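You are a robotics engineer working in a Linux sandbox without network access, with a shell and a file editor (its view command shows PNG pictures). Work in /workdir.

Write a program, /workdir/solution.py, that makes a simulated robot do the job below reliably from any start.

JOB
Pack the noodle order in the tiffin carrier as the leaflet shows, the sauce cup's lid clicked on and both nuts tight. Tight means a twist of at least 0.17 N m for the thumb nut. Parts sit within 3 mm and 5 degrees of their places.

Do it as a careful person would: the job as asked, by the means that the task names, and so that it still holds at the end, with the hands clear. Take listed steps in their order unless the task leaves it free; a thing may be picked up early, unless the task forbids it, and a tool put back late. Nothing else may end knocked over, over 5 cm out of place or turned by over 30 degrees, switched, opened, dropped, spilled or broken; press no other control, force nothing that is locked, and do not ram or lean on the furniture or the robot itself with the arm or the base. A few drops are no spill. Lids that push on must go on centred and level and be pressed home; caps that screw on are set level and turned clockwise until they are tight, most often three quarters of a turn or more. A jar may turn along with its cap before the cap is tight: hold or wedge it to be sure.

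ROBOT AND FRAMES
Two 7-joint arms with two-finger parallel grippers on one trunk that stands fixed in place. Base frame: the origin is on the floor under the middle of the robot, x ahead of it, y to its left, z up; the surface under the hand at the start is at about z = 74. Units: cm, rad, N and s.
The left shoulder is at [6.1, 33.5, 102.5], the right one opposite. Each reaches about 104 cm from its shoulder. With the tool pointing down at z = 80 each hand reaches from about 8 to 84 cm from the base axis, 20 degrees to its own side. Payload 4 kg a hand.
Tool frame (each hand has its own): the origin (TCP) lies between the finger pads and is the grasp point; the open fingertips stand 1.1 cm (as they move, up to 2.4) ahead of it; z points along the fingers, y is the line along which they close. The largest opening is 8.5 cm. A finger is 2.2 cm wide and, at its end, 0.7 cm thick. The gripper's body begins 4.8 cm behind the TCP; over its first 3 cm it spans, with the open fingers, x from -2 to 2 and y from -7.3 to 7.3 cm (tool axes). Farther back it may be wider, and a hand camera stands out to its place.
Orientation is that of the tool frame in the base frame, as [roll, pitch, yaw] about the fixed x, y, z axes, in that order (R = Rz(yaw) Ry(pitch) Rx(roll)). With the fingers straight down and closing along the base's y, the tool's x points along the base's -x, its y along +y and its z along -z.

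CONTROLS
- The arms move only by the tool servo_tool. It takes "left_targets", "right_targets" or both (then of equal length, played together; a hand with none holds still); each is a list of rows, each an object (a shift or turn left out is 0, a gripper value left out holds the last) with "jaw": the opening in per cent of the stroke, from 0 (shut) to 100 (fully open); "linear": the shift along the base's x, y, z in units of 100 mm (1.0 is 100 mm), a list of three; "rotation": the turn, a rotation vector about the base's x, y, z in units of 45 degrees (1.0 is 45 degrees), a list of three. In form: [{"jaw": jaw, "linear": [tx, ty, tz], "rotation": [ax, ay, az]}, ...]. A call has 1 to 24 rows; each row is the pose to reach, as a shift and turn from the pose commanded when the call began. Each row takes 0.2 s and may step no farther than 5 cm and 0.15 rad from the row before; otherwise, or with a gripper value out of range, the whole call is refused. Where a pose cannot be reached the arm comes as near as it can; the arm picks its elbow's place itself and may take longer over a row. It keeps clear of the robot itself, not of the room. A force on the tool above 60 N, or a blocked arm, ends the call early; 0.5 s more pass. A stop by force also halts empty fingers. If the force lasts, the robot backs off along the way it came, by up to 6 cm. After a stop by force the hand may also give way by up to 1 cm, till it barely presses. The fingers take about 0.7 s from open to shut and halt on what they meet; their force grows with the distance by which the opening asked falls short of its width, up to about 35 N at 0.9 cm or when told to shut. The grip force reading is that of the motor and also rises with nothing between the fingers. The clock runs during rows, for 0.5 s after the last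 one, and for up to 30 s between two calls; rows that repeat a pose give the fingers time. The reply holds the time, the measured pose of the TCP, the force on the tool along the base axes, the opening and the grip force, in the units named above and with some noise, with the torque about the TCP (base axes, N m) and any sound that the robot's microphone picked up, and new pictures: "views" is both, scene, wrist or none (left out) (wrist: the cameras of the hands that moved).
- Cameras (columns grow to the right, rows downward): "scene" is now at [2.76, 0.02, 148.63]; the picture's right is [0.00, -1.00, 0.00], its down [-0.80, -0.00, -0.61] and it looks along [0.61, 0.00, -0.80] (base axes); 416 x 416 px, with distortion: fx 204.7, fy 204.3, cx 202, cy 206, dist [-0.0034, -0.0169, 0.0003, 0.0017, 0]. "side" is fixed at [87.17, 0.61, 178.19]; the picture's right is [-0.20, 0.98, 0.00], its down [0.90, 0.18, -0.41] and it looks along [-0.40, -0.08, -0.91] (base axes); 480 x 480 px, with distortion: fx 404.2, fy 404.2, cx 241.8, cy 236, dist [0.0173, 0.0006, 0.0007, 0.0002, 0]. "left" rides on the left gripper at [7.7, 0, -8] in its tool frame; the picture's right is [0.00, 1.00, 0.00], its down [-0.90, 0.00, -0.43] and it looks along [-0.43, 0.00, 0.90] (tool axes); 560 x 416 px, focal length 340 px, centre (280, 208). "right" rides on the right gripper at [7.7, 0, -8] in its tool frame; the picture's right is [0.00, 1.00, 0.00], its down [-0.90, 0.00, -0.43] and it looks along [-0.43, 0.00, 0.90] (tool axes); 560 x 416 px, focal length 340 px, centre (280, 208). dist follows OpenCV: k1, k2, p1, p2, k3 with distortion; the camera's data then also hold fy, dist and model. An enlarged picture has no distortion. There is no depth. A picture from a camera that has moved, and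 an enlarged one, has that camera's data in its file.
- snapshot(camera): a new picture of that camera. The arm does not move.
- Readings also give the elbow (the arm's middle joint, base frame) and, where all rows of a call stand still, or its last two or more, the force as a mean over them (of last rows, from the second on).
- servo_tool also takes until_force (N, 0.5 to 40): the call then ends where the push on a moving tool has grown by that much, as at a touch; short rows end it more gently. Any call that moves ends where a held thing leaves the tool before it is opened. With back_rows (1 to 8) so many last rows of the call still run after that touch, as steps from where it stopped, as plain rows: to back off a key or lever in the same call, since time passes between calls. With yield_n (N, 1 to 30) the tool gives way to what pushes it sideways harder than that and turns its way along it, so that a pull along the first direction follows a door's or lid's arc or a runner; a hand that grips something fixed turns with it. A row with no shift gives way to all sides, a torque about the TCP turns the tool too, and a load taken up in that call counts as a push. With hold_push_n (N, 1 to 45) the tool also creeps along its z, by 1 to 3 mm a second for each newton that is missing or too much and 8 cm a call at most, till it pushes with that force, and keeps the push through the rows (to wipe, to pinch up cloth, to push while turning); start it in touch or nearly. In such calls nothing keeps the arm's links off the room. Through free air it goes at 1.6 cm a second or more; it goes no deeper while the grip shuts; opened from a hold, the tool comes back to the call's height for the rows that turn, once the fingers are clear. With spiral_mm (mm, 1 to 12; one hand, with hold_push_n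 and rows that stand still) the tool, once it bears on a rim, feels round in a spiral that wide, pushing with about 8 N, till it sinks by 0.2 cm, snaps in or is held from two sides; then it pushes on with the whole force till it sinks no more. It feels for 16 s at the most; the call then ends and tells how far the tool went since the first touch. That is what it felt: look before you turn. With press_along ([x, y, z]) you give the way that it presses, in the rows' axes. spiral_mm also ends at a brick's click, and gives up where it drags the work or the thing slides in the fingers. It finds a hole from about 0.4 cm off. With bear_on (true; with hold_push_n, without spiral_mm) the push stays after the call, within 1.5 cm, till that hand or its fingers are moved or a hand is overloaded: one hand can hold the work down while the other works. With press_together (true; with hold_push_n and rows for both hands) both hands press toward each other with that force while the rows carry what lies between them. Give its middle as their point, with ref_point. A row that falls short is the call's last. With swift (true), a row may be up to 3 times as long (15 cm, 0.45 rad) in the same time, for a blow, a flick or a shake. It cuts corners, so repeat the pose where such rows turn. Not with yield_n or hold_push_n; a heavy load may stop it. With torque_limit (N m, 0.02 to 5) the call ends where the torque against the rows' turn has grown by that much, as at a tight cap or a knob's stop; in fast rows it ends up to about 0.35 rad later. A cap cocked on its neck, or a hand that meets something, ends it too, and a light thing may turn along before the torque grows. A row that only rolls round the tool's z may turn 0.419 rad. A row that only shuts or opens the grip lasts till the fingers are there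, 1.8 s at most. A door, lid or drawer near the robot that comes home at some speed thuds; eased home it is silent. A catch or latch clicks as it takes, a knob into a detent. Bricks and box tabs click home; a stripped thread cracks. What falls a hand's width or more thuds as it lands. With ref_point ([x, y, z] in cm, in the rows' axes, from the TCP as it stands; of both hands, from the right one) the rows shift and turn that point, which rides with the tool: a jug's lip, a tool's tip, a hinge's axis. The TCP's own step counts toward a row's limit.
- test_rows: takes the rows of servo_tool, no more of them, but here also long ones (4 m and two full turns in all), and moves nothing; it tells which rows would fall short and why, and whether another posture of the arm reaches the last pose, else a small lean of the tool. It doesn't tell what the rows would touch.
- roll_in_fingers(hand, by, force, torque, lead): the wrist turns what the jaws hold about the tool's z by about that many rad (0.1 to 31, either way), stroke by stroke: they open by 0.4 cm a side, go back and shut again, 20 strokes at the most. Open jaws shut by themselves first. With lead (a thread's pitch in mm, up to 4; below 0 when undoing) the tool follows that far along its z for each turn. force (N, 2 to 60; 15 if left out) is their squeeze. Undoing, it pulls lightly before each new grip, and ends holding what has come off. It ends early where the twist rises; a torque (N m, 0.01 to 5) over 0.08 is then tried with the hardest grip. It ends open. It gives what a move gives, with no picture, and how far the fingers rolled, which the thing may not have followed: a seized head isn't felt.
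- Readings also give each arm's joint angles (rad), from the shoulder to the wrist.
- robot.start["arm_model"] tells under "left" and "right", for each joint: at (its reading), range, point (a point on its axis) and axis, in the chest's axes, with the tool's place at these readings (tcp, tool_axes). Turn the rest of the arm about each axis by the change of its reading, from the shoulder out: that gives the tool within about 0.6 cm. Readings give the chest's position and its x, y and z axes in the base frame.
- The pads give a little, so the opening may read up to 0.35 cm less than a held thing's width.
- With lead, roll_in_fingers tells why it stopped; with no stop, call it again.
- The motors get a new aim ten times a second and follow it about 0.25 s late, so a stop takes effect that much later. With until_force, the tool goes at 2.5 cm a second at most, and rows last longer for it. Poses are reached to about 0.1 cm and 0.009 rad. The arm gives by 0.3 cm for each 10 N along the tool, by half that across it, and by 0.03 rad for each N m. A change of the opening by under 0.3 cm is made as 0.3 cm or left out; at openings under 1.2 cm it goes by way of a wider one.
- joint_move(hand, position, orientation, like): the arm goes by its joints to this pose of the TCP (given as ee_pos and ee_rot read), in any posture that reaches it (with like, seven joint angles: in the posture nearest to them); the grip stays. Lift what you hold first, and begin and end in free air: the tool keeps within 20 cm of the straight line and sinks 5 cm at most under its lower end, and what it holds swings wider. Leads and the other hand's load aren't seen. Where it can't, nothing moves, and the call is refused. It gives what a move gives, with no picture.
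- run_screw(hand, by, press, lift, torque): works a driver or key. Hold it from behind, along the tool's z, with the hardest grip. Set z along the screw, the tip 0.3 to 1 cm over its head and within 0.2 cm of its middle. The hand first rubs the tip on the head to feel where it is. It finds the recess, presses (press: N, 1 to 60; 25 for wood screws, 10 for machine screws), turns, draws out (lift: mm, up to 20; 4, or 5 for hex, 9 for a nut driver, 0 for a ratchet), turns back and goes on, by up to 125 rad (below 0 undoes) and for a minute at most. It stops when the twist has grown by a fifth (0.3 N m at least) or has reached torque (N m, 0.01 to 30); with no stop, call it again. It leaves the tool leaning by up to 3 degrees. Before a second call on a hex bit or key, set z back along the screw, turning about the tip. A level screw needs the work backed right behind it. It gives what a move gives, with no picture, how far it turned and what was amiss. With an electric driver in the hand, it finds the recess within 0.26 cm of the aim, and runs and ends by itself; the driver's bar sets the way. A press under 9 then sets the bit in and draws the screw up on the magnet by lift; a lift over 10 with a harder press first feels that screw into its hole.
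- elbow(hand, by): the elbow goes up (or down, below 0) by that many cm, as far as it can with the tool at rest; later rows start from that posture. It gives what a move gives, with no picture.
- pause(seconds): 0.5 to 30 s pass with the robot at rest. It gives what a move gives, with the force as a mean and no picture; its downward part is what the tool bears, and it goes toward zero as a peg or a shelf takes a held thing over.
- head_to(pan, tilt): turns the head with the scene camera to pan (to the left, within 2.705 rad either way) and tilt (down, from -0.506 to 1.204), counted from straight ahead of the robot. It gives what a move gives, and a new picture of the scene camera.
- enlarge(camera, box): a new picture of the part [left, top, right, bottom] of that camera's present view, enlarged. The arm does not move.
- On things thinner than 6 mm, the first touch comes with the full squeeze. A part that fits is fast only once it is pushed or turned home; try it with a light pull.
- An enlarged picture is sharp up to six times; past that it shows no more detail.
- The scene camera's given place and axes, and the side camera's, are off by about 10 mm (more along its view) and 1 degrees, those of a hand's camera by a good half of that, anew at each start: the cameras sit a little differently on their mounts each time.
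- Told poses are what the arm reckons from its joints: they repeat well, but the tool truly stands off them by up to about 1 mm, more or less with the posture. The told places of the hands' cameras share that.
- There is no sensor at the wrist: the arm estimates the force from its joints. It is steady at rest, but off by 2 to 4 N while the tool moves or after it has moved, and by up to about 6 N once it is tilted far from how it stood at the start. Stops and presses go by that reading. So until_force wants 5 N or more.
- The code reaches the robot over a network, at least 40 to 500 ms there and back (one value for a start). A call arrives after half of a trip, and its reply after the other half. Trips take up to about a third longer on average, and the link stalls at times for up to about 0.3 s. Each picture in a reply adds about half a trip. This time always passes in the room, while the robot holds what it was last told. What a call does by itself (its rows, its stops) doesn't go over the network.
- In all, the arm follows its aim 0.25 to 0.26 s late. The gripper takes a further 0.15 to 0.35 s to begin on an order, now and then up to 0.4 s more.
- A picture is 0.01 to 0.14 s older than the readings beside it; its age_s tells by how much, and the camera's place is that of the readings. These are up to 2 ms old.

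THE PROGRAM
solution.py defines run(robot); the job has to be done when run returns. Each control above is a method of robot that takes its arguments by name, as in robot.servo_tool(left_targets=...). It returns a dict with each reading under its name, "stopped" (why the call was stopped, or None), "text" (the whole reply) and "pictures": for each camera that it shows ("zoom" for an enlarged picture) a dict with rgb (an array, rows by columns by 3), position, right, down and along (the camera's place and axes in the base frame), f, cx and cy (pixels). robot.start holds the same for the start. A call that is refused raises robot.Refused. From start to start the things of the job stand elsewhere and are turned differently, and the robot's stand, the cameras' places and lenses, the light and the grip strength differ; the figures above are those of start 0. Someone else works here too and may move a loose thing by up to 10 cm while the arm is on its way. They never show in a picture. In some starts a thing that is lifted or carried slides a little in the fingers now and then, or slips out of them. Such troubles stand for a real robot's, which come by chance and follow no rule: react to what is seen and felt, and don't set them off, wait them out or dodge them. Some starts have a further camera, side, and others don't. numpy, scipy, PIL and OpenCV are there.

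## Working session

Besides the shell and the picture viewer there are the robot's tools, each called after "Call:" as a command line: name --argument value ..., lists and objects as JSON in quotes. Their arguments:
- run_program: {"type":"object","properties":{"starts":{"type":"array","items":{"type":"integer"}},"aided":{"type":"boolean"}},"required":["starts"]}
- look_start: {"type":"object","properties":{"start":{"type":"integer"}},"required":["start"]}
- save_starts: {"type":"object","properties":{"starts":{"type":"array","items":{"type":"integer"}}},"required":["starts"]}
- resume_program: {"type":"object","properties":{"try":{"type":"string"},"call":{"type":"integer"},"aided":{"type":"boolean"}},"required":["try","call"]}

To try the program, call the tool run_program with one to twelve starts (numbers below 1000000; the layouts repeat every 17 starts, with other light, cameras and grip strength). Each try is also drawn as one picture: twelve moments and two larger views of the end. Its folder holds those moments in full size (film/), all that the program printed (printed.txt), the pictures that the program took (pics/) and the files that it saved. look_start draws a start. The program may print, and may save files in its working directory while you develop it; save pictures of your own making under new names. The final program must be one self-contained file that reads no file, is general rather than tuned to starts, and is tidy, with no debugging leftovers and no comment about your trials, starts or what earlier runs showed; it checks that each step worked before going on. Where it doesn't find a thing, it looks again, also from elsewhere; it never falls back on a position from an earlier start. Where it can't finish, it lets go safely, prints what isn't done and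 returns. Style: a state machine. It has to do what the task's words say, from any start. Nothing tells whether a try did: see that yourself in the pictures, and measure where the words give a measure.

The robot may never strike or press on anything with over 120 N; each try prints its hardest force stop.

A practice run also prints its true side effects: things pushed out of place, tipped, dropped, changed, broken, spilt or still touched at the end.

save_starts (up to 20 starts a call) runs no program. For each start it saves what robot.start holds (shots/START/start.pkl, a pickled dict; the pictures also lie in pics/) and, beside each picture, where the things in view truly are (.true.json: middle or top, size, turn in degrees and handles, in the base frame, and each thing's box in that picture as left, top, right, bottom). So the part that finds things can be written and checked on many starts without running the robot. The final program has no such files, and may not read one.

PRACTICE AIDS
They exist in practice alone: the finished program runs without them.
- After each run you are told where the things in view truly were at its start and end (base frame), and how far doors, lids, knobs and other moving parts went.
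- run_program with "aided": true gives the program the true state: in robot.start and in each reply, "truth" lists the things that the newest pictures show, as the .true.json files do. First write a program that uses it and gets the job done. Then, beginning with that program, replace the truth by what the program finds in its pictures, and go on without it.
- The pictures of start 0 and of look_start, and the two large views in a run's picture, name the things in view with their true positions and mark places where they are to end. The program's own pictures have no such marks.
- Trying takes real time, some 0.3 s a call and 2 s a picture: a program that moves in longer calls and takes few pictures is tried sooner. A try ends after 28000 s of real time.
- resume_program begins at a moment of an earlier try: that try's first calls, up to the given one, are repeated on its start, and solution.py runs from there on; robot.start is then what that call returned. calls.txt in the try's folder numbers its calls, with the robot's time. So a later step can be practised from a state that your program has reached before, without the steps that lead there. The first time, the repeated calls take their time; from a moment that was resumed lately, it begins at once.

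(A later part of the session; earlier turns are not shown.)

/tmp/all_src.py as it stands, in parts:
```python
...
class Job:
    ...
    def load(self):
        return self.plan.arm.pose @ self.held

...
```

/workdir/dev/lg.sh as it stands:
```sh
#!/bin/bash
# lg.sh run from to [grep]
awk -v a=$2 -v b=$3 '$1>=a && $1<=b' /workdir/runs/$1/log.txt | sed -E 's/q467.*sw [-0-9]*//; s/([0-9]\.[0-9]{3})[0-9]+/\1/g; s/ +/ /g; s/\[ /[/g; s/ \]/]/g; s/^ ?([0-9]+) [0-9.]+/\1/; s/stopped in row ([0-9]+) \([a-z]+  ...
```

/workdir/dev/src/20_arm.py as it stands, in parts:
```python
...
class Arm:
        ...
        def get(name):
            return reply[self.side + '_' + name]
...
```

```bash
cd /workdir; L=1 W=200 dev/lg.sh 031_start48 764 812 | grep -v 'TRUTH'; echo; L=1 W=200 dev/lg.sh 031_start43 718 732 | grep -v TRUTH;  L=1 W=200 dev/lg.sh 031_start43 757 795 | grep -v TRUTH
```

```text
764 match 0.76 <59.82 -14.30 92.01 yaw 78.8 tilt 3.5> moved [-0. 0.01 -0.02] [0. 0. 0.]
765 r [59.78 -14.25 94.86] yaw -55.1 lean [-0.19 -0.02] F [1.27 0.91 0.61] Tz 0.10 op 2.31 23.7 
766 r [59.82 -14.28 94.84] yaw -144.5 lean [-0.13 0.12] F [1. 0.4 0.1] Tz 0.22 op 2.31 23.7 
767 r [59.82 -14.28 94.84] yaw -144.6 lean [-0.13 0.12] F [0.74 0.63 0.35] Tz 0.06 op 3.35 0.1 
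769 r [59.83 -14.27 94.83] yaw -55.3 lean [-0.12 0.17] F [-0.5 0.6 0.8] Tz -0.10 op 3.35 0.1 
770 match 0.78 <59.77 -14.31 92.04 yaw 78.8 tilt 17.9> moved [-0.05 -0. 0.03] [0. -0. -0.]
771 r [59.77 -14.32 94.84] yaw -55.4 lean [-0.12 0.17] F [1.12 0.49 0.17] Tz 0.11 op 2.37 23.7 
772 r [59.68 -14.3 94.82] yaw -144.6 lean [0.14 -0.04] F [-0.6 0.1 -0.3] Tz -0.04 op 2.31 23.5 
773 r [59.68 -14.3 94.82] yaw -144.7 lean [0.14 -0.04] F [-0.65 -0.35 -0.27] Tz -0.20 op 3.31 0.0 
775 r [59.81 -14.37 94.86] yaw -55.1 lean [0.12 -0.17] F [-0.4 1. 1.1] Tz -0.13 op 3.31 0.1 
776 match 0.03 <59.63 -14.35 92.12 yaw 77.0 tilt 74.7> moved [-0.13 -0.05 0.08] [0. -0. 0.]
776 match 0.06 <59.69 -14.39 92.16 yaw 77.0 tilt 74.7> moved [-0.08 -0.09 0.12] [-0. 0. 0.]
776 SETBACK the frame is not where it was
776 == RECOVER second nut
777 l pause [62.63 -0.31 95.02] yaw -101.0 lean [-28.31 5.4] F [0.15 -0.92 2.24] Tz 0.17 op 3.31 0.1 
778 r pause [59.79 -14.37 94.84] yaw -55.2 lean [0.15 -0.01] F [-0.41 1.07 1.11] Tz -0.13 op 3.31 0.0 
779 l [62.63 -0.31 95.01] yaw -101.0 lean [-28.2 5.38] F [0.18 -0.91 2.23] Tz 0.17 op 4.24 0.0 
780 r [59.79 -14.37 94.84] yaw -55.2 lean [0.15 -0.01] F [-0.4 1.05 1.11] Tz -0.14 op 4.24 0.1 
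781 l [39.98 42.02 105.99] yaw -101.0 lean [-0.06 -0.01] F [2.4 0.5 2.] Tz -0.03 op 4.24 0.0 
782 r [39.99 -41.94 106.] yaw -55.3 lean [-0.04 -0.14] F [0.5 0.4 -0.2] Tz -0.15 op 4.24 0.0 
782 == FIND second nut
783 r [57.96 -1.9 105.4] yaw -60.1 lean [-0.25 0.09] F [0.6 -0.1 -0.3] Tz 0.10 op 8.52 0.1 
785 r [54.76 -7.63 105.45] yaw 0.2 lean [-0.02 0.23] F [0.1 0.5 -0.9] Tz -0.08 op 8.52 0.0 
786 candidate frame <61.23 -7.74 74.00 yaw 76.8 tilt 0.0> 0.48 
786 candidate frame <62.31 5.81 74.00 yaw 95.9 tilt 0.0> 0.22 
786 candidate frame <70.14 4.50 74.00 yaw 111.4 tilt 0.0> 0.15 
786 candidate frame <56.41 -5.75 74.00 yaw 108.9 tilt 0.0> 0.13 clash
786 candidate frame <56.66 -8.00 74.00 yaw 73.7 tilt 0.0> 0.11 clash
786 == TIGHTEN second nut
787 r [59.59 -14.38 97.15] yaw -103.5 lean [-0.3 -0.02] F [-0.1 0.2 1.] Tz 0.00 op 8.52 0.1 
788 match 0.56 <61.24 -7.61 74.00 yaw 77.3 tilt 0.3> moved [0.02 0.12 0.] [-0. 0. 0.48]
788 match 0.55 <61.24 -7.61 74.00 yaw 77.2 tilt 0.3> moved [0.02 0.13 -0.] [-0. 0. 0.45]
790 r [59.76 -14.17 97.1] yaw -148.9 lean [-0.09 -0.25] F [0.7 -0.5 0.9] Tz 0.10 op 3.24 0.0 
791 match 0.68 <59.67 -14.26 92.01 yaw 77.3 tilt 0.0> moved [-0.08 -0.02 -0.03] [-0. 0. 0.]
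791 match 0.74 <59.67 -14.27 91.98 yaw 77.3 tilt 0.0> moved [-0.08 -0.02 -0.05] [0. -0. 0.]
792 l [62.84 -0.48 97.96] yaw -102.7 lean [-28.05 6.36] F [0.7 -2.1 1.4] Tz 0.18 op 3.31 0.0 
793 l [62.88 -0.45 94.97] yaw -102.7 lean [-28.05 6.36] F [-1. -2.7 2.3] Tz 0.00 op 3.31 0.1 
794 r [59.67 -14.35 94.77] yaw -148.9 lean [-0.12 -0.2] F [0.7 -0.2 0.1] Tz 0.12 op 3.24 0.0 
796 r [59.64 -14.19 94.87] yaw -57.2 lean [-0.15 0.01] F [0.7 0.9 -0.3] Tz 0.15 op 3.24 0.0 
797 match 0.79 <59.66 -14.31 91.92 yaw 77.3 tilt 0.0> moved [-0.01 -0.04 -0.08] [-0. 0. -0.]
798 r [59.65 -14.28 94.9] yaw -57.6 lean [0.05 0.14] F [-0.06 1.44 0.44] Tz 0.05 op 2.37 23.8 
799 r [59.63 -14.26 94.89] yaw -75.4 lean [0.09 0.12] F [0.4 -0.3 -0.1] Tz -0.08 op 2.31 24.2 S5 TQ
800 r [59.62 -14.27 94.89] yaw -78.6 lean [0.21 0.13] F [0.4 -0.2 0.8] Tz 0.15 op 2.27 24.2 S3 TQ
801 r [59.61 -14.27 94.89] yaw -80.4 lean [0.04 0.1] F [-0.3 0.5 0.5] Tz -0.04 op 2.27 23.8 S2 TQ
802 r [59.6 -14.27 94.89] yaw -84.0 lean [0.1 0.1] F [0.3 0.7 0.7] Tz -0.05 op 2.27 23.6 S3 TQ
803 r [59.6 -14.27 94.88] yaw -90.1 lean [0.11 0.09] F [1. 0.2 -0.1] Tz 0.04 op 2.31 23.9 S3 TQ
804 r [59.56 -14.26 94.87] yaw -106.4 lean [0.28 0.13] F [0.1 -0.7 1.3] Tz 0.00 op 2.37 23.4 S6 TQ
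805 r [59.54 -14.26 94.88] yaw -109.1 lean [0.18 0.16] F [-0.1 0.8 0.2] Tz -0.07 op 2.37 24.0 S3 TQ
806 r [59.51 -14.25 94.88] yaw -140.3 lean [0.33 0.2] F [1. 0.2 0.6] Tz -0.03 op 2.27 23.5 S9 TQ
807 r [59.47 -14.23 94.87] yaw -142.1 lean [0.25 0.2] F [0.7 1.2 2.8] Tz -0.08 op 2.31 24.3 S2 TQ
808 r [59.48 -14.23 94.88] yaw -142.2 lean [0.25 0.2] F [0.88 1.12 0.85] Tz -0.08 op 3.31 0.1 
810 r [59.69 -14.32 94.85] yaw -57.2 lean [0.01 -0.02] F [0.8 0.5 -0.2] Tz -0.06 op 3.31 0.1 
811 match 0.85 <59.44 -14.25 91.94 yaw 77.3 tilt 0.0> moved [-0.22 0.05 0.01] [-0. -0. -0.]
812 r [59.46 -14.25 94.83] yaw -57.8 lean [0.05 -0.08] F [1.5 -0.7 1.57] Tz -0.22 op 2.31 23.6 

719 r [62.13 -4.79 94.82] yaw -26.9 lean [0.23 -0.25] F [1.5 -1.6 -0.1] Tz -0.04 op 3.27 0.0 
720 match 0.79 <62.17 -4.81 92.07 yaw 107.1 tilt 17.2> moved [-0.03 -0.02 0.06] [0. 0. -0.]
721 r [62.25 -4.83 94.82] yaw -26.4 lean [0.15 0.37] F [1.15 -2.35 1.42] Tz -0.09 op 2.39 38.4 
722 r [62.25 -4.83 94.82] yaw -32.6 lean [0.08 0.29] F [0.6 -2.1 0.8] Tz -0.12 op 2.39 38.8 S3 TQ
723 r [62.25 -4.84 94.82] yaw -36.7 lean [0.01 0.35] F [1.8 -1.3 0.4] Tz -0.02 op 2.39 39.1 S3 TQ
724 r [62.23 -4.84 94.82] yaw -49.5 lean [0.13 0.46] F [1.2 -1.2 1.] Tz 0.09 op 2.39 39.0 S5 TQ
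725 r [62.21 -4.88 94.81] yaw -99.2 lean [0.25 0.46] F [0.7 -1.5 -0.6] Tz -0.11 op 2.28 38.6 S14 TQ
726 r [62.2 -4.87 94.81] yaw -101.6 lean [0.24 0.34] F [2.2 -2.2 1.1] Tz -0.12 op 2.28 38.4 S3 TQ
727 r [62.2 -4.84 94.78] yaw -107.2 lean [0.28 0.31] F [1.4 -2.9 1.8] Tz -0.08 op 2.28 39.1 S3 TQ
728 r [62.19 -4.84 94.78] yaw -112.7 lean [0.34 0.21] F [1.1 -2.4 0.9] Tz -0.05 op 2.28 38.9 S2 TQ
729 r [62.18 -4.85 94.71] yaw -112.6 lean [0.23 0.25] F [0.88 -3.25 0.05] Tz 0.04 op 3.27 0.1 
731 r [62.18 -4.8 94.83] yaw -26.8 lean [0.08 -0.04] F [-0.2 -1.8 1.3] Tz -0.02 op 3.27 0.1 
732 match 0.24 <62.17 -4.84 92.17 yaw 114.6 tilt 73.0> moved [0. -0.03 0.11] [-0. 0. 0.]
732 match 0.16 <62.18 -4.81 92.25 yaw 114.6 tilt 73.0> moved [0.01 -0. 0.18] [-0. -0. -0.]
732 SETBACK the frame is not where it was
732 == RECOVER second nut
758 r [62.21 -4.82 94.85] yaw -26.2 lean [-0.15 -0.37] F [0.8 -1.5 1.] Tz 0.18 op 3.27 0.1 
759 match 0.77 <62.20 -4.80 92.00 yaw 107.6 tilt 0.0> moved [0.01 -0.02 -0.03] [0. 0. 0.]
760 r [62.21 -4.81 94.86] yaw -26.3 lean [0.31 0.17] F [0.37 -1.98 0.74] Tz -0.01 op 2.36 38.8 
761 r [62.19 -4.79 94.86] yaw -37.7 lean [-0. 0.15] F [1.6 -2.3 1.1] Tz -0.29 op 2.28 38.7 S5 TQ
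762 r [62.19 -4.8 94.86] yaw -42.6 lean [0.13 0.11] F [1. -1.7 -0.1] Tz -0.08 op 2.28 38.6 S3 TQ
763 r [62.19 -4.8 94.86] yaw -45.7 lean [0.11 0.14] F [1.6 -1.7 2.1] Tz -0.19 op 2.28 38.8 S3 TQ
764 r [62.18 -4.8 94.86] yaw -53.2 lean [0.28 0.1] F [1.9 -2.3 0.1] Tz -0.13 op 2.28 39.0 S3 TQ
765 r [62.17 -4.79 94.86] yaw -56.2 lean [0.38 0.15] F [1.1 -2.2 0.6] Tz -0.07 op 2.28 39.0 S3 TQ
766 r [62.15 -4.77 94.84] yaw -66.1 lean [0.51 0.13] F [2. -0.7 0.5] Tz -0.12 op 2.32 38.8 S4 TQ
767 r [62.15 -4.76 94.84] yaw -69.5 lean [0.52 0.09] F [0.5 -0.9 0.5] Tz 0.00 op 2.32 38.5 S3 TQ
768 r [62.14 -4.77 94.84] yaw -72.1 lean [0.46 0.05] F [0.4 -2.1 0.] Tz 0.09 op 2.32 38.8 S3 TQ
769 r [62.13 -4.76 94.84] yaw -74.6 lean [0.55 -0.06] F [-0.1 -1.6 0.4] Tz -0.03 op 2.32 38.5 S3 TQ
770 r [62.07 -4.76 94.85] yaw -77.3 lean [0.6 -0.08] F [0.6 -1.3 -1.1] Tz 0.10 op 2.32 38.6 S3 TQ
771 r [62.07 -4.76 94.86] yaw -77.2 lean [0.6 -0.07] F [1.13 -1.39 -1.1] Tz 0.07 op 3.31 0.0 
772 r [62.11 -4.76 97.39] yaw -77.2 lean [0.6 -0.07] F [1.3 -2.8 -0.4] Tz 0.04 op 3.31 0.1 
773 l [57.9 8.72 97.51] yaw -72.4 lean [-27. -8.86] F [0.3 -1.7 -1.2] Tz -0.27 op 3.27 0.1 
774 l [39.99 41.99 105.99] yaw -72.3 lean [0.03 -0.09] F [-0.1 -1.3 -0.9] Tz -0.20 op 3.27 0.1 
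774 == TIGHTEN first nut
775 r [39.95 -41.95 105.98] yaw -77.1 lean [0.16 0.07] F [1. -3.6 -0.8] Tz -0.05 op 3.31 0.1 
776 l [49.41 24.41 101.33] yaw -165.9 lean [0.09 0.02] F [-2. -0.6 -0.7] Tz -0.21 op 8.51 0.0 
777 l [58.04 8.02 97.12] yaw 107.5 lean [0.06 -0.2] F [-1.7 -0.9 -0.6] Tz -0.14 op 8.51 0.2 
778 match 0.77 <60.08 1.72 74.00 yaw 107.4 tilt 0.3> moved [-0.04 0.07 -0.] [-0. 0. -0.22]
780 l [58.06 8.25 97.11] yaw 61.7 lean [-0.06 0.13] F [-0.3 -0.5 -0.5] Tz -0.27 op 3.31 0.1 
781 match 0.73 <58.14 8.17 92.23 yaw 107.4 tilt 0.0> moved [0.1 -0.05 0.03] [0. 0. -0.]
781 match 0.71 <58.14 8.15 92.26 yaw 107.4 tilt 0.0> moved [0.1 -0.06 0.06] [-0. 0. 0.]
782 r [52.08 -22.09 101.64] yaw -172.2 lean [14.78 4.95] F [1.6 -1.9 -0.6] Tz 0.02 op 3.31 0.0 
783 r [62.31 -5.26 98.04] yaw 107.3 lean [27.11 8.51] F [2.7 -2.4 1.7] Tz 0.01 op 3.31 0.0 
784 r [62.2 -5.33 94.96] yaw 107.3 lean [27.14 8.41] F [3. -3. 2.1] Tz 0.12 op 3.31 0.1 
785 l [58.15 8.22 94.76] yaw 61.8 lean [-0. 0.24] F [-1.2 -2. -0.1] Tz -0.10 op 3.31 0.0 
787 l [58.15 8.1 94.89] yaw 153.7 lean [-0.18 0.09] F [-0.5 -1.6 -1.2] Tz -0.16 op 3.31 0.0 
788 match 0.79 <58.14 8.18 92.20 yaw 107.4 tilt 0.0> moved [-0. 0.02 -0.03] [0. -0. -0.]
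789 l [58.11 8.2 94.88] yaw 153.1 lean [0.31 0.16] F [-0.33 -1.58 -0.59] Tz -0.11 op 2.39 36.2 
790 l [58.15 8.22 94.88] yaw 116.9 lean [0.09 -0.18] F [-1. -1.2 -1.5] Tz -0.19 op 2.32 33.3 S11 TQ
791 l [58.15 8.23 94.88] yaw 116.6 lean [0.09 -0.18] F [-1. -2.1 -1.2] Tz -0.20 op 2.32 33.5 S2 TQ
792 l [58.15 8.24 94.88] yaw 116.4 lean [0.04 -0.08] F [-0.8 -1.6 -1.3] Tz -0.20 op 2.32 33.5 S2 TQ
793 l [58.15 8.24 94.88] yaw 116.4 lean [-0.02 0.03] F [-1.6 -0.7 -0.4] Tz -0.32 op 2.32 33.2 S2 TQ
794 l [58.15 8.25 94.88] yaw 116.4 lean [0.14 -0.03] F [-1.58 -1. -0.34] Tz -0.27 op 3.31 0.0 
795 l [58.16 8.27 97.35] yaw 116.4 lean [0.04 -0.08] F [-1.4 -2.4 -1.3] Tz -0.21 op 3.31 0.1 
```

```bash
cd /workdir/dev; cat > ct2.py <<'E'
# detailed truth timeline: ct2.py run from to
import pickle,sys,math
def views(run):
    f=open('/workdir/runs/%s/views.pkl'%run,'rb')
    while True:
        try: yield pickle.load(f)
        except EOFError: return
run,a,b=sys.argv[1],int(sys.argv[2]),int(sys.argv[3]);last=None
for v in views(run):
    if not a<=v['call']<=b: continue
    T={t['name']:t for t in v['truth'] or []}
    N=sorted([t for t in v['truth'] if t['name']=='thumb nut'],key=lambda t:t['centre'][1])
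    f=T.get('tiffin frame')
    if not f: continue
    rel=lambda n:'%4.1f %4.1f'%tuple(T[n]['centre'][i]-f['centre'][i] for i in(0,1)) if n in T else '   -    -'
    s='fr %s %s | '%(f['centre'][:2],f['yaw'])+' '.join('%s y%4d z%.1f'%('R' if n['centre'][1]<f['centre'][1] else 'L',n['yaw'],n['foot_top_z'][0]) for n in N)+' | nest %s cup %s sk %s'%(rel('noodle nest'),rel('chilli sauce cup'),rel('meatball skewer'))+' | '+' '.join('%s/%s'%(T[n]['tilt'],T[n]['foot_top_z'][0]) for n in('green tin','yellow tin','red tin','tiffin lid','carrying handle') if n in T)
    if s!=last: print(v['call'],s)
    last=s
print(v['truth'][-3])
E
python3 ct2.py 031_start48 745 900
```

```text
745 fr [61.3, -7.6] -102.0 | R y-178 z92.0 L y 146 z92.2 | nest -0.2  0.1 cup  0.0  0.0 sk  0.0  0.0 | 0/74.8 0/79.6 0/84.4 0/89.0 0/89.9
749 fr [61.3, -7.6] -102.0 | R y  92 z92.0 L y 145 z92.2 | nest -0.2  0.0 cup -0.1  0.0 sk  0.0 -0.1 | 0/74.8 0/79.6 0/84.4 0/89.0 0/89.9
755 fr [61.3, -7.7] -102.0 | R y   2 z92.0 L y 145 z92.2 | nest -0.2  0.1 cup  0.0  0.0 sk  0.0  0.0 | 0/74.8 0/79.6 0/84.4 0/89.0 1/89.8
762 fr [61.3, -7.7] -102.0 | R y -86 z91.9 L y 145 z92.2 | nest -0.2  0.1 cup  0.0  0.0 sk  0.0  0.0 | 0/74.8 0/79.6 0/84.4 0/89.0 1/89.8
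768 fr [61.2, -7.7] -103.0 | R y-175 z91.9 L y 145 z92.2 | nest -0.1  0.1 cup  0.1  0.0 sk  0.1  0.0 | 0/74.8 0/79.6 0/84.3 1/88.9 1/89.8
774 fr [61.3, -7.7] -104.0 | R y 112 z91.9 L y 139 z92.2 | nest  0.5  1.1 cup  0.5  0.6 sk  0.1  0.1 | 0/74.8 0/79.5 1/84.3 1/88.9 1/89.8
809 fr [61.4, -7.7] -106.0 | R y  78 z91.9 L y 125 z92.2 | nest  1.3  2.1 cup  1.4  1.7 sk  0.2  0.3 | 0/74.8 0/79.5 1/84.3 1/88.9 1/89.8
811 fr [61.4, -7.7] -106.0 | R y  83 z91.9 L y 124 z92.2 | nest  1.3  2.1 cup  1.4  1.7 sk  0.2  0.3 | 0/74.7 0/79.5 0/84.3 1/88.9 1/89.7
816 fr [61.4, -7.7] -107.0 | R y  67 z91.9 L y 112 z92.2 | nest  1.4  2.0 cup  1.4  1.7 sk  0.3  0.4 | 0/74.8 0/79.5 1/84.3 1/88.9 1/89.7
818 fr [61.4, -7.7] -107.0 | R y  70 z91.9 L y 107 z92.1 | nest  1.4  2.0 cup  1.5  1.7 sk  0.3  0.5 | 0/74.8 0/79.5 1/84.3 1/88.9 1/89.7
824 fr [61.4, -7.7] -107.0 | R y  53 z91.9 L y 102 z92.1 | nest  1.5  2.0 cup  1.5  1.7 sk  0.4  0.5 | 0/74.8 0/79.5 1/84.3 1/88.9 1/89.7
826 fr [61.4, -7.7] -107.0 | R y  57 z91.9 L y 102 z92.1 | nest  1.5  2.0 cup  1.4  1.7 sk  0.3  0.5 | 0/74.8 0/79.5 1/84.3 1/88.9 1/89.7
837 fr [61.4, -7.7] -107.0 | R y  47 z91.9 L y  94 z92.1 | nest  1.5  2.1 cup  1.5  1.8 sk  0.4  0.5 | 0/74.8 1/79.5 1/84.3 1/88.9 1/89.7
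839 fr [61.4, -7.7] -107.0 | R y  48 z91.9 L y  90 z92.1 | nest  1.5  2.1 cup  1.5  1.8 sk  0.4  0.5 | 0/74.8 0/79.5 1/84.3 1/88.9 1/89.7
852 fr [61.4, -7.6] -107.0 | R y  48 z91.9 L y  83 z92.1 | nest  1.5  2.0 cup  1.5  1.7 sk  0.5  0.5 | 0/74.8 1/79.5 1/84.3 1/88.9 1/89.7
866 fr [61.4, -7.6] -107.0 | R y  48 z91.9 L y  -7 z92.1 | nest  1.6  2.1 cup  1.5  1.7 sk  0.6  0.5 | 0/74.8 0/79.5 1/84.3 1/88.9 1/89.8
872 fr [61.4, -7.6] -107.0 | R y  49 z91.9 L y -98 z92.1 | nest  1.6  2.0 cup  1.6  1.7 sk  0.7  0.4 | 0/74.8 0/79.5 1/84.3 1/88.9 1/89.8
879 fr [61.4, -7.6] -107.0 | R y  52 z91.9 L y 178 z92.1 | nest  1.6  2.0 cup  1.6  1.6 sk  0.8  0.4 | 0/74.7 0/79.5 1/84.3 1/88.9 1/89.8
891 fr [61.4, -7.6] -107.0 | R y  53 z91.9 L y 137 z92.1 | nest  1.6  2.0 cup  1.6  1.6 sk  0.8  0.4 | 0/74.7 0/79.5 1/84.3 1/88.9 1/89.8
{'name': 'thumb nut', 'centre': [59.4, -14.1, 92.6], 'size': [2.4, 2.3, 1.4], 'yaw': 53.0, 'tilt': 0, 'foot_top_z': [91.9, 93.3]}
```

```bash
cd /workdir/dev; python3 ct2.py 031_start49 700 800; python3 ct2.py 031_start51 760 900
```

```text
703 fr [57.8, -1.6] 87.0 | R y  -3 z91.9 L y 118 z92.2 | nest  0.1 -0.1 cup  0.2 -0.1 sk -0.1 -0.1 | 0/74.8 0/79.6 0/84.4 0/89.0 1/89.8
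711 fr [57.8, -1.6] 87.0 | R y -96 z91.9 L y 118 z92.2 | nest  0.1 -0.1 cup  0.2 -0.1 sk  0.0 -0.1 | 0/74.8 0/79.6 0/84.3 1/88.9 1/89.8
740 fr [57.9, -1.6] 87.0 | R y-169 z91.9 L y 113 z92.2 | nest  0.3  0.3 cup  0.3  0.2 sk -0.1  0.0 | 0/74.8 0/79.5 1/84.3 1/88.9 1/89.8
752 fr [58.0, -1.6] 86.0 | R y 148 z91.9 L y  94 z92.2 | nest  0.8  1.5 cup  0.8  0.8 sk  0.0  0.1 | 0/74.8 0/79.5 1/84.3 1/88.9 1/89.7
767 fr [58.0, -1.5] 84.0 | R y 141 z91.9 L y  84 z92.2 | nest  1.0  2.2 cup  1.1  1.3 sk  0.0  0.2 | 0/74.8 0/79.5 1/84.3 1/88.9 1/89.7
781 fr [58.0, -1.4] 84.0 | R y 141 z91.9 L y  -5 z92.1 | nest  1.1  2.1 cup  1.4  1.7 sk  0.1  0.3 | 0/74.8 0/79.5 1/84.3 1/88.9 1/89.8
787 fr [58.0, -1.4] 84.0 | R y 141 z91.9 L y-105 z92.1 | nest  1.2  2.1 cup  1.4  1.7 sk  0.2  0.3 | 0/74.8 0/79.5 1/84.3 1/88.9 1/89.8
794 fr [58.0, -1.4] 84.0 | R y 141 z91.9 L y 153 z92.1 | nest  1.3  2.0 cup  1.6  1.6 sk  0.3  0.4 | 0/74.7 0/79.5 1/84.3 1/88.9 1/89.8
{'name': 'thumb nut', 'centre': [58.7, 5.3, 92.8], 'size': [2.4, 2.3, 1.4], 'yaw': 153.0, 'tilt': 0, 'foot_top_z': [92.1, 93.5]}
760 fr [58.6, 0.0] -89.0 | R y  17 z92.1 L y 105 z92.2 | nest -0.1  0.0 cup  0.0 -0.1 sk  0.1  0.0 | 0/74.8 0/79.6 0/84.4 0/89.0 0/89.9
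767 fr [58.6, 0.0] -89.0 | R y -72 z92.0 L y 105 z92.2 | nest -0.1  0.0 cup  0.0 -0.1 sk  0.1  0.0 | 0/74.8 0/79.6 0/84.4 0/89.0 0/89.9
773 fr [58.6, -0.1] -89.0 | R y-162 z92.0 L y 104 z92.2 | nest -0.1  0.0 cup  0.0 -0.1 sk  0.2  0.0 | 0/74.8 0/79.6 0/84.4 0/89.0 0/89.9
779 fr [58.6, -0.1] -90.0 | R y 109 z92.0 L y 104 z92.2 | nest -0.1  0.0 cup  0.0 -0.1 sk  0.2  0.0 | 0/74.8 0/79.6 0/84.4 0/89.0 0/89.9
785 fr [58.6, -0.1] -90.0 | R y  19 z92.0 L y 104 z92.2 | nest -0.1  0.0 cup  0.0 -0.1 sk  0.2  0.0 | 0/74.8 0/79.6 0/84.4 0/89.0 1/89.8
796 fr [58.6, -0.1] -90.0 | R y -53 z91.9 L y 104 z92.2 | nest  0.0  0.0 cup  0.0 -0.1 sk  0.2  0.0 | 0/74.8 0/79.6 0/84.4 0/89.0 1/89.8
811 fr [58.6, -0.1] -90.0 | R y -56 z91.9 L y 105 z92.2 | nest -0.1  0.0 cup  0.0 -0.1 sk  0.1  0.0 | 0/74.8 0/79.6 0/84.4 0/89.0 1/89.8
825 fr [58.6, -0.1] -90.0 | R y -56 z91.9 L y  15 z92.2 | nest -0.1  0.0 cup  0.0 -0.1 sk  0.1  0.0 | 0/74.8 0/79.6 0/84.4 0/89.0 1/89.8
832 fr [58.6, -0.1] -90.0 | R y -55 z91.9 L y -76 z92.2 | nest -0.1  0.1 cup  0.0 -0.1 sk  0.1  0.0 | 0/74.8 0/79.6 0/84.4 0/89.0 1/89.8
838 fr [58.6, -0.1] -90.0 | R y -55 z91.9 L y-166 z92.1 | nest -0.1  0.1 cup  0.0 -0.1 sk  0.1  0.0 | 0/74.8 0/79.6 0/84.4 0/89.0 1/89.8
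844 fr [58.6, -0.1] -90.0 | R y -55 z91.9 L y 106 z92.1 | nest -0.1  0.1 cup  0.0 -0.1 sk  0.1  0.0 | 0/74.8 0/79.6 0/84.4 0/89.0 1/89.8
851 fr [58.6, -0.1] -90.0 | R y -55 z91.9 L y  17 z92.1 | nest -0.1  0.1 cup  0.0 -0.1 sk  0.1  0.0 | 0/74.8 0/79.6 0/84.4 0/89.0 1/89.8
857 fr [58.6, 0.0] -90.0 | R y -54 z91.9 L y -71 z92.1 | nest -0.1  0.0 cup  0.0 -0.1 sk  0.1  0.0 | 0/74.8 0/79.6 0/84.4 0/89.0 0/89.8
869 fr [58.6, 0.0] -90.0 | R y -55 z92.0 L y-166 z92.0 | nest -0.1  0.0 cup  0.0 -0.1 sk  0.1  0.0 | 0/74.8 0/79.6 0/84.4 0/89.0 0/89.9
{'name': 'thumb nut', 'centre': [58.5, 6.8, 92.7], 'size': [2.4, 2.3, 1.4], 'yaw': -166.0, 'tilt': 0, 'foot_top_z': [92.0, 93.4]}
```

```bash
cd /workdir/dev; python3 ct2.py 031_start46 755 840 | cut -c1-150;  python3 ct2.py 031_start43 700 800| cut -c1-150; python3 ct2.py 031_start36 740 860| cut -c1-150; python3 ct2.py 031_start35 650 760| cut -c1-150; cd ..; L=1 dev/lg.sh 031_start46 806 835 | grep -v TRUTH
```

```text
755 fr [62.5, -6.6] 90.0 | R y  13 z92.1 L y -59 z92.1 | nest -0.1  0.0 cup  0.1  0.1 sk  0.2  0.0 | 0/74.8 0/79.6 0/84.4 0/89.0 0/89.9
759 fr [62.5, -6.6] 90.0 | R y -75 z92.0 L y -59 z92.1 | nest -0.1  0.0 cup  0.1  0.1 sk  0.2  0.0 | 0/74.8 0/79.6 0/84.4 0/89.0 0/89.9
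765 fr [62.5, -6.6] 90.0 | R y-166 z92.0 L y -59 z92.1 | nest -0.1  0.0 cup  0.1  0.1 sk  0.2  0.0 | 0/74.8 0/79.6 0/84.4 0/89.0 0/89.9
771 fr [62.5, -6.6] 90.0 | R y 105 z92.0 L y -59 z92.1 | nest -0.1  0.0 cup  0.1  0.1 sk  0.2  0.0 | 0/74.8 0/79.6 0/84.4 0/89.0 0/89.9
786 fr [62.5, -6.6] 90.0 | R y  34 z92.0 L y -58 z92.1 | nest -0.1  0.0 cup  0.1  0.0 sk  0.2  0.0 | 0/74.8 0/79.6 0/84.4 0/89.0 0/89.9
799 fr [62.5, -6.6] 90.0 | R y  34 z92.0 L y-146 z92.0 | nest -0.1  0.0 cup  0.1  0.0 sk  0.2  0.0 | 0/74.8 0/79.6 0/84.4 0/89.0 0/89.9
806 fr [62.5, -6.6] 90.0 | R y  34 z92.0 L y 120 z92.0 | nest -0.1  0.0 cup  0.1  0.0 sk  0.2  0.0 | 0/74.8 0/79.6 0/84.4 0/89.0 0/89.9
819 fr [62.5, -6.6] 90.0 | R y  36 z92.0 L y  48 z92.0 | nest  0.3  0.1 cup  0.5  0.1 sk  0.2  0.0 | 0/74.8 0/79.6 0/84.4 0/89.0 0/89.9
{'name': 'thumb nut', 'centre': [62.6, 0.2, 92.7], 'size': [2.4, 2.3, 1.4], 'yaw': 48.0, 'tilt': 0, 'foot_top_z': [92.0, 93.4]}
701 fr [60.1, 1.7] 108.0 | R y 140 z92.0 L y-166 z92.1 | nest -0.1  0.0 cup  0.1  0.0 sk -0.1  0.0 | 0/74.8 0/79.6 0/84.4 0/89.0 0/89.9
705 fr [60.1, 1.7] 108.0 | R y  51 z92.0 L y-166 z92.1 | nest -0.1  0.0 cup  0.1  0.0 sk -0.1  0.0 | 0/74.8 0/79.6 0/84.4 0/89.0 1/89.8
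712 fr [60.1, 1.7] 108.0 | R y -40 z91.9 L y-166 z92.1 | nest -0.1  0.0 cup  0.1  0.0 sk -0.1  0.0 | 0/74.8 0/79.6 0/84.4 0/89.0 1/89.8
718 fr [60.1, 1.7] 108.0 | R y-115 z91.9 L y-166 z92.1 | nest -0.1  0.1 cup  0.1  0.0 sk -0.1  0.0 | 0/74.8 0/79.5 0/84.3 1/88.9 1/89.8
730 fr [60.1, 1.7] 108.0 | R y 178 z91.9 L y-173 z92.1 | nest  0.0  0.9 cup  0.2  0.3 sk  0.0  0.1 | 0/74.8 0/79.5 1/84.3 1/88.9 1/89.8
778 fr [60.1, 1.7] 107.0 | R y 142 z91.9 L y 171 z92.1 | nest  0.2  2.5 cup  0.5  1.1 sk  0.0  0.2 | 0/74.8 0/79.5 1/84.3 1/88.9 1/89.8
{'name': 'thumb nut', 'centre': [58.1, 8.2, 92.8], 'size': [2.4, 2.3, 1.4], 'yaw': 171.0, 'tilt': 0, 'foot_top_z': [92.1, 93.5]}
740 fr [65.3, -7.0] -73.0 | R y -41 z92.0 L y  19 z92.2 | nest  0.1  0.0 cup  0.2  0.1 sk -0.1  0.0 | 0/74.8 0/79.6 0/84.4 0/89.0 1/89.8
746 fr [65.4, -7.0] -73.0 | R y-130 z91.9 L y  19 z92.2 | nest  0.0  0.0 cup  0.1  0.0 sk -0.2  0.0 | 0/74.8 0/79.6 0/84.4 0/89.0 1/89.8
755 fr [65.4, -7.0] -73.0 | R y 137 z91.9 L y  19 z92.2 | nest  0.0  0.0 cup  0.1  0.0 sk -0.2  0.0 | 0/74.8 0/79.6 0/84.3 0/88.9 1/89.8
770 fr [65.3, -7.0] -73.0 | R y  68 z91.9 L y  21 z92.2 | nest  0.0  0.1 cup  0.1  0.1 sk -0.1  0.1 | 0/74.8 0/79.5 0/84.3 1/88.9 1/89.8
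811 fr [65.3, -7.0] -73.0 | R y  52 z91.9 L y  26 z92.2 | nest  0.0  0.1 cup  0.1  0.1 sk -0.1  0.1 | 0/74.8 0/79.5 0/84.3 1/88.9 1/89.8
824 fr [65.4, -6.9] -73.0 | R y  52 z91.9 L y -63 z92.1 | nest -0.1  0.0 cup  0.1  0.1 sk -0.2  0.0 | 0/74.8 0/79.5 0/84.3 1/88.9 1/89.8
830 fr [65.4, -6.9] -73.0 | R y  52 z91.9 L y-153 z92.1 | nest -0.1  0.0 cup  0.1  0.1 sk -0.2  0.0 | 0/74.8 0/79.5 0/84.3 1/88.9 1/89.8
836 fr [65.4, -6.9] -73.0 | R y  52 z91.9 L y 118 z92.1 | nest -0.1  0.1 cup  0.1  0.1 sk -0.2  0.0 | 0/74.8 0/79.5 0/84.3 1/88.9 1/89.8
843 fr [65.4, -6.9] -73.0 | R y  52 z91.9 L y  34 z92.1 | nest -0.1  0.1 cup  0.1  0.1 sk -0.2  0.0 | 0/74.8 0/79.5 0/84.3 1/88.9 1/89.8
{'name': 'thumb nut', 'centre': [67.3, -13.5, 92.6], 'size': [2.4, 2.3, 1.4], 'yaw': 52.0, 'tilt': 0, 'foot_top_z': [91.9, 93.3]}
653 fr [62.0, -5.4] -93.0 | R y  11 z92.0 L y 173 z92.2 | nest  0.1 -0.2 cup  0.1 -0.1 sk  0.1  0.0 | 0/74.8 0/79.6 0/84.4 0/89.0 0/89.9
659 fr [62.0, -5.4] -93.0 | R y -78 z92.0 L y 173 z92.2 | nest  0.1 -0.2 cup  0.1 -0.1 sk  0.1  0.0 | 0/74.8 0/79.6 0/84.4 0/89.0 0/89.9
665 fr [62.0, -5.4] -93.0 | R y-168 z92.0 L y 173 z92.2 | nest  0.1 -0.2 cup  0.1 -0.1 sk  0.1  0.0 | 0/74.8 0/79.6 0/84.4 0/89.0 1/89.8
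683 fr [62.0, -5.4] -93.0 | R y 149 z91.9 L y 173 z92.2 | nest  0.1 -0.2 cup  0.1 -0.1 sk  0.1  0.0 | 0/74.8 0/79.6 0/84.4 0/89.0 1/89.8
696 fr [62.0, -5.4] -93.0 | R y 149 z91.9 L y  82 z92.2 | nest  0.1 -0.2 cup  0.1 -0.1 sk  0.1  0.0 | 0/74.8 0/79.6 0/84.4 0/89.0 1/89.8
702 fr [62.0, -5.4] -93.0 | R y 149 z91.9 L y  -7 z92.1 | nest  0.1 -0.2 cup  0.1 -0.1 sk  0.1  0.0 | 0/74.8 0/79.6 0/84.4 0/89.0 1/89.8
708 fr [62.0, -5.4] -93.0 | R y 149 z91.9 L y -97 z92.1 | nest  0.1 -0.2 cup  0.1 -0.1 sk  0.1  0.0 | 0/74.8 0/79.6 0/84.4 0/89.0 1/89.8
717 fr [62.0, -5.4] -93.0 | R y 149 z91.9 L y 175 z92.1 | nest  0.1 -0.2 cup  0.1 -0.1 sk  0.1  0.0 | 0/74.8 0/79.6 0/84.4 0/89.0 1/89.8
724 fr [62.0, -5.4] -93.0 | R y 149 z91.9 L y  86 z92.1 | nest  0.1 -0.2 cup  0.1 -0.1 sk  0.1  0.0 | 0/74.8 0/79.6 0/84.4 0/89.0 0/89.9
730 fr [62.0, -5.4] -93.0 | R y 149 z92.0 L y   6 z92.0 | nest  0.1 -0.2 cup  0.2 -0.1 sk  0.1  0.0 | 0/74.8 0/79.6 0/84.4 0/89.0 0/89.9
740 fr [62.1, -5.4] -94.0 | R y 149 z92.0 L y -65 z92.0 | nest  0.0 -0.1 cup  0.1  0.0 sk  0.1  0.0 | 0/74.8 0/79.6 0/84.4 0/89.0 0/89.9
{'name': 'thumb nut', 'centre': [61.6, -12.2, 92.7], 'size': [2.4, 2.3, 1.4], 'yaw': 149.0, 'tilt': 0, 'foot_top_z': [92.0, 93.4]}
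807 l [62.71 0.28 94.89] yaw 136.3 lean [-0.18 -0.06] F [0.2 0.2 1.] Tz 0.10 op 3.33 0.1 
808 match 0.82 <62.64 0.25 92.12 yaw -90.0 tilt 0.0> moved [0.01 -0.01 -0.02] [-0. 0. -0.]
809 l [62.62 0.22 94.87] yaw 136.2 lean [0.19 -0.18] F [0.08 0.09 3.21] Tz 0.01 op 2.41 21.0 
810 l [62.6 0.27 94.82] yaw 112.2 lean [-0.06 -0.31] F [0.8 1.1 0.6] Tz -0.10 op 2.29 18.3 S7 TQ
811 l [62.61 0.27 94.82] yaw 109.1 lean [-0.06 -0.36] F [0.4 0.5 -0.1] Tz -0.09 op 2.29 18.3 S3 TQ
812 l [62.62 0.29 94.82] yaw 93.9 lean [-0.1 -0.27] F [0.4 0.9 0.] Tz 0.04 op 2.29 19.6 S6 TQ
813 l [62.63 0.3 94.81] yaw 76.3 lean [-0.1 -0.42] F [-1. 0. 0.4] Tz -0.23 op 2.29 19.0 S6 TQ
814 l [62.63 0.27 94.81] yaw 73.2 lean [-0.09 -0.31] F [0.4 -0.3 -0.2] Tz -0.08 op 2.29 18.7 S3 TQ
815 l [62.64 0.27 94.81] yaw 66.4 lean [-0.19 -0.14] F [0.4 0.9 1.1] Tz -0.11 op 2.29 18.7 S3 TQ
816 l [62.65 0.27 94.8] yaw 62.8 lean [-0.14 -0.03] F [0.6 1.2 1.4] Tz 0.13 op 2.29 18.7 S3 TQ
817 l [62.67 0.27 94.8] yaw 46.8 lean [-0.11 0.13] F [-0.2 0.5 1.3] Tz 0.11 op 2.29 19.0 
818 l [62.67 0.26 94.8] yaw 46.6 lean [-0.11 0.05] F [0.22 0.62 0.04] Tz 0.06 op 3.33 0.0 
820 l [62.57 0.24 94.85] yaw 136.4 lean [0.15 -0.14] F [0.6 0.6 0.4] Tz 0.01 op 3.33 0.0 
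821 match 0.83 <62.64 0.21 92.11 yaw -90.0 tilt 0.0> moved [-0. -0.04 -0.01] [0. -0. 0.]
822 l [62.63 0.25 94.91] yaw 136.3 lean [-0.01 -0.15] F [0.18 0.91 1.78] Tz -0.01 op 2.41 21.6 
823 l [62.65 0.22 94.86] yaw 112.4 lean [0.14 -0.04] F [0.4 0.7 -0.2] Tz 0.02 op 2.29 21.7 S7 TQ
824 l [62.65 0.2 94.86] yaw 104.0 lean [0.19 -0.05] F [-0.1 0.9 0.5] Tz -0.02 op 2.33 21.7 S3 TQ
825 l [62.65 0.2 94.86] yaw 102.4 lean [0.19 -0.05] F [-0.1 1. 0.7] Tz -0.06 op 2.29 22.0 S2 TQ
826 l [62.64 0.21 94.86] yaw 98.9 lean [0.13 -0.07] F [0.1 1.4 1.] Tz -0.15 op 2.29 21.7 S3 TQ
827 l [62.64 0.2 94.86] yaw 97.1 lean [0.25 -0.18] F [-1.3 0.8 1.1] Tz 0.03 op 2.29 22.0 S2 TQ
828 l [62.64 0.21 94.86] yaw 92.7 lean [0.18 -0.08] F [-0.5 1.5 -0.5] Tz 0.08 op 2.33 22.0 S3 TQ
829 l [62.64 0.21 94.86] yaw 92.2 lean [0.29 -0.08] F [0.2 0.6 0.5] Tz 0.03 op 2.29 21.3 S2 TQ
830 l [62.64 0.23 94.86] yaw 91.7 lean [0.29 -0.08] F [0.5 1.1 0.5] Tz 0.10 op 2.29 21.5 S2 TQ
831 l [62.64 0.21 94.86] yaw 90.2 lean [0.29 -0.2] F [0.7 1. 0.2] Tz 0.01 op 2.33 21.5 S2 TQ
832 l [62.64 0.21 94.86] yaw 90.2 lean [0.4 -0.2] F [1.03 0.46 -0.03] Tz -0.01 op 3.33 0.0 
833 l [62.65 0.23 97.39] yaw 90.2 lean [0.4 -0.2] F [-0.4 0.7 0.1] Tz 0.05 op 3.33 0.1 
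834 r [62.74 -14.08 97.52] yaw 89.8 lean [28.7 -0.19] F [-0.9 -1.5 0.4] Tz -0.07 op 3.26 0.0 
835 r [39.86 -42.02 105.94] yaw 89.5 lean [-0. -0.02] F [0.1 -0.6 0.7] Tz -0.04 op 3.26 0.0 
835 == FINISH
```

```bash
cd /workdir/runs; ls; grep -h 'roll_' 02[0-8]*/log.txt | sed -E 's/.*sw [-0-9]* //; s/[0-9]+\.[0-9]+/N/g; s/[0-9]+/N/g' | sort | uniq -c | sort -rn | head -20; grep -h 'roll_' 027*/log.txt | sed -E 's/q467.*sw [-0-9]*//; s/ +/ /g' | cut -c1-420 | tail -12
```

```text
002_start1
003_start0
004_start0
005_start0
006_start0
007_start0
008_start0
009_start1
009_start10
009_start11
009_start4
010_start1
010_start10
011_start0
012_start2
013_start1
014_start1
015_start1
016_start1
017_start1
018_start1
019_start1
020_start1
021_start1
022_start1
023_start1
024_start1
025_start17
025_start18
025_start19
025_start20
025_start21
025_start22
025_start23
025_start24
025_start25
026_start26
026_start27
026_start28
026_start29
026_start30
026_start31
026_start32
026_start33
027_start1
028_start0
028_start10
028_start13
028_start16
028_start2
028_start3
028_start4
028_start5
028_start6
028_start7
028_start8
028_start9
029_start16
030_start34
030_start38
030_start40
030_start47
030_start50
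030_start7
031_start35
031_start36
031_start37
031_start39
031_start42
031_start43
031_start44
031_start45
031_start46
031_start48
031_start49
031_start51
     22 fingers rolled: N | strokes: N
      7 fingers rolled: N | strokes: N | stopped: the grip shut on nothing
      5 fingers rolled: N | strokes: N | stopped: it turns too hard, or the strokes slip, at about N N m
      1 fingers rolled: N | strokes: N | stopped: the twist at the wrist rose to the torque asked for
 310 518.5 r roll_ [62.26 1.58 95.74] yaw 146.1 lean [ 0.28 -0.88] F [1.99 0.22 1.74] Tz -0.09 op 3.65 0.0 fingers rolled: 10.996 | strokes: 5
 328 588.6 r roll_ [ 61.55 -12.03 95.79] yaw 145.9 lean [ 0.28 -0.67] F [-0.28 -1.29 0.07] Tz -0.06 op 3.52 0.0 fingers rolled: 10.996 | strokes: 5
 341 673.5 r roll_ [ 61.33 -11.85 95.3 ] yaw 23.7 lean [-0.23 0.02] F [ 0.26 -0.67 0. ] Tz 0.05 op 3.6 0.0 fingers rolled: 16.755 | strokes: 6
 400 822.2 r roll_ [ 61.39 -11.55 95.53] yaw -97.0 lean [-0.11 0.04] F [1.8 0.31 1.07] Tz 0.09 op 3.52 0.1 fingers rolled: 0.017 | strokes: 2 | stopped: the twist at the wrist rose to the torque asked for
 425 926.6 l roll_ [63.68 1.8 95.49] yaw -16.5 lean [-0.75 0.22] F [ 2.35 -1.07 -2.55] Tz 0.07 op 3.52 0.1 fingers rolled: 14.312 | strokes: 6
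 482 1090.3 l roll_ [63.81 1.8 95.85] yaw 129.7 lean [ 0.34 -0.14] F [-0.44 -2.38 -0.77] Tz -0.11 op 0.0 15.3 fingers rolled: 1.955 | strokes: 3 | stopped: the grip shut on nothing
```

```bash
cd /workdir/runs; grep -H 'roll_' 01[7-9]*/log.txt 02[0-4]*/log.txt | sed -E 's/q467.*sw [-0-9]*//; s/ +/ /g; s/lean \[[^]]*\]//' | cut -c1-260 | tail -30; grep -H 'too hard' 028*/log.txt | sed -E 's/q467.*sw [-0-9]*//; s/ +/ /g; s/lean \[[^]]*\]//' | cut -c1-260; grep -n -B3 -A12 'roll_in' 028_start0/solution.py | sed -n 1,70p
```

```text
018_start1/log.txt: 5 461.6 r roll_ [ 61.41 -12.07 95.85] yaw 85.2  F [ 0.42 -1.04 -0.8 ] Tz -0.01 op 3.65 0.0 fingers rolled: 6.301 | strokes: 3
018_start1/log.txt: 8 520.1 r roll_ [ 61.36 -12.11 95.75] yaw 82.6  F [ 2.27 -0.89 0.9 ] Tz -0.10 op 3.52 0.1 fingers rolled: 12.601 | strokes: 5
019_start1/log.txt: 1 591.9 r roll_ [ 61.37 -12.16 95.58] yaw 123.0  F [ 0.51 -1.21 -0.03] Tz -0.04 op 3.52 0.0 fingers rolled: 14.992 | strokes: 6
019_start1/log.txt: 4 627.0 r roll_ [ 61.36 -12.16 95.53] yaw 129.4  F [ 1. -0.3 -0.86] Tz -0.01 op 3.47 0.0 fingers rolled: 3.752 | strokes: 5 | stopped: the twist at the wrist rose to the torque asked for
028_start2/log.txt: 324 681.8 r roll_ [63.57 -0.21 95.26] yaw -100.4  F [-0.21 -0.5 1.77] Tz -0.08 op 3.56 0.0 fingers rolled: 8.796 | strokes: 7 | stopped: it turns too hard, or the strokes slip, at about 0.44 N m
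028_start3/log.txt: 350 752.2 r roll_ [60.4 2.85 95.28] yaw -104.2  F [-1.36 0.21 -2.19] Tz -0.06 op 3.46 0.1 fingers rolled: 6.754 | strokes: 7 | stopped: it turns too hard, or the strokes slip, at about 0.38 N m
028_start3/log.txt: 377 1005.5 r roll_ [ 55.78 -10.41 95.26] yaw -129.4  F [ 0.61 1.7 -1.18] Tz -0.04 op 3.57 0.0 fingers rolled: 15.062 | strokes: 9 | stopped: it turns too hard, or the strokes slip, at about 0.52 N m
028_start6/log.txt: 327 688.0 l roll_ [62.62 3.45 95.37] yaw 146.1  F [ 2.45 -1.16 0.1 ] Tz 0.12 op 3.56 0.1 fingers rolled: 6.336 | strokes: 5 | stopped: it turns too hard, or the strokes slip, at about 0.22 N m
028_start8/log.txt: 315 692.5 r roll_ [55.48 11.07 95.41] yaw 97.1  F [-0.15 0.16 0.52] Tz 0.04 op 3.63 0.0 fingers rolled: 6.65 | strokes: 5 | stopped: it turns too hard, or the strokes slip, at about 0.37 N m
375-
376-    def roll(self, angle):
377-        """Screws on what is between the fingers, gently. Tells whether that has come to a stop."""
378:        return 'stopped:' in self.call('roll_in_fingers', hand=self.side, by=angle, lead=0.7)['text']
379-
380-    def twist(self, angle, torque, stops):
381-        """Turns what it holds clockwise, by the angle at most. Counts down the stops at which it stands the torque."""
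382-        end = self.yaw_now() - angle
383-        while stops and self.yaw_now() > end + 0.1:
384-            turns = np.arange(0.05, self.yaw_now() - end, 0.06)[:24]
385-            reply = self.play([Pose(self.pose.p, rz(-turn) @ self.pose.R) for turn in turns], torque_limit=torque)
386-            if reply['stopped'] and 'torque grew' not in reply['stopped']:
387-                raise Setback('the %s arm was stopped: %s' % (self.side, reply['stopped']))
388-            stops -= bool(reply['stopped'])
389-        return stops
390-
```

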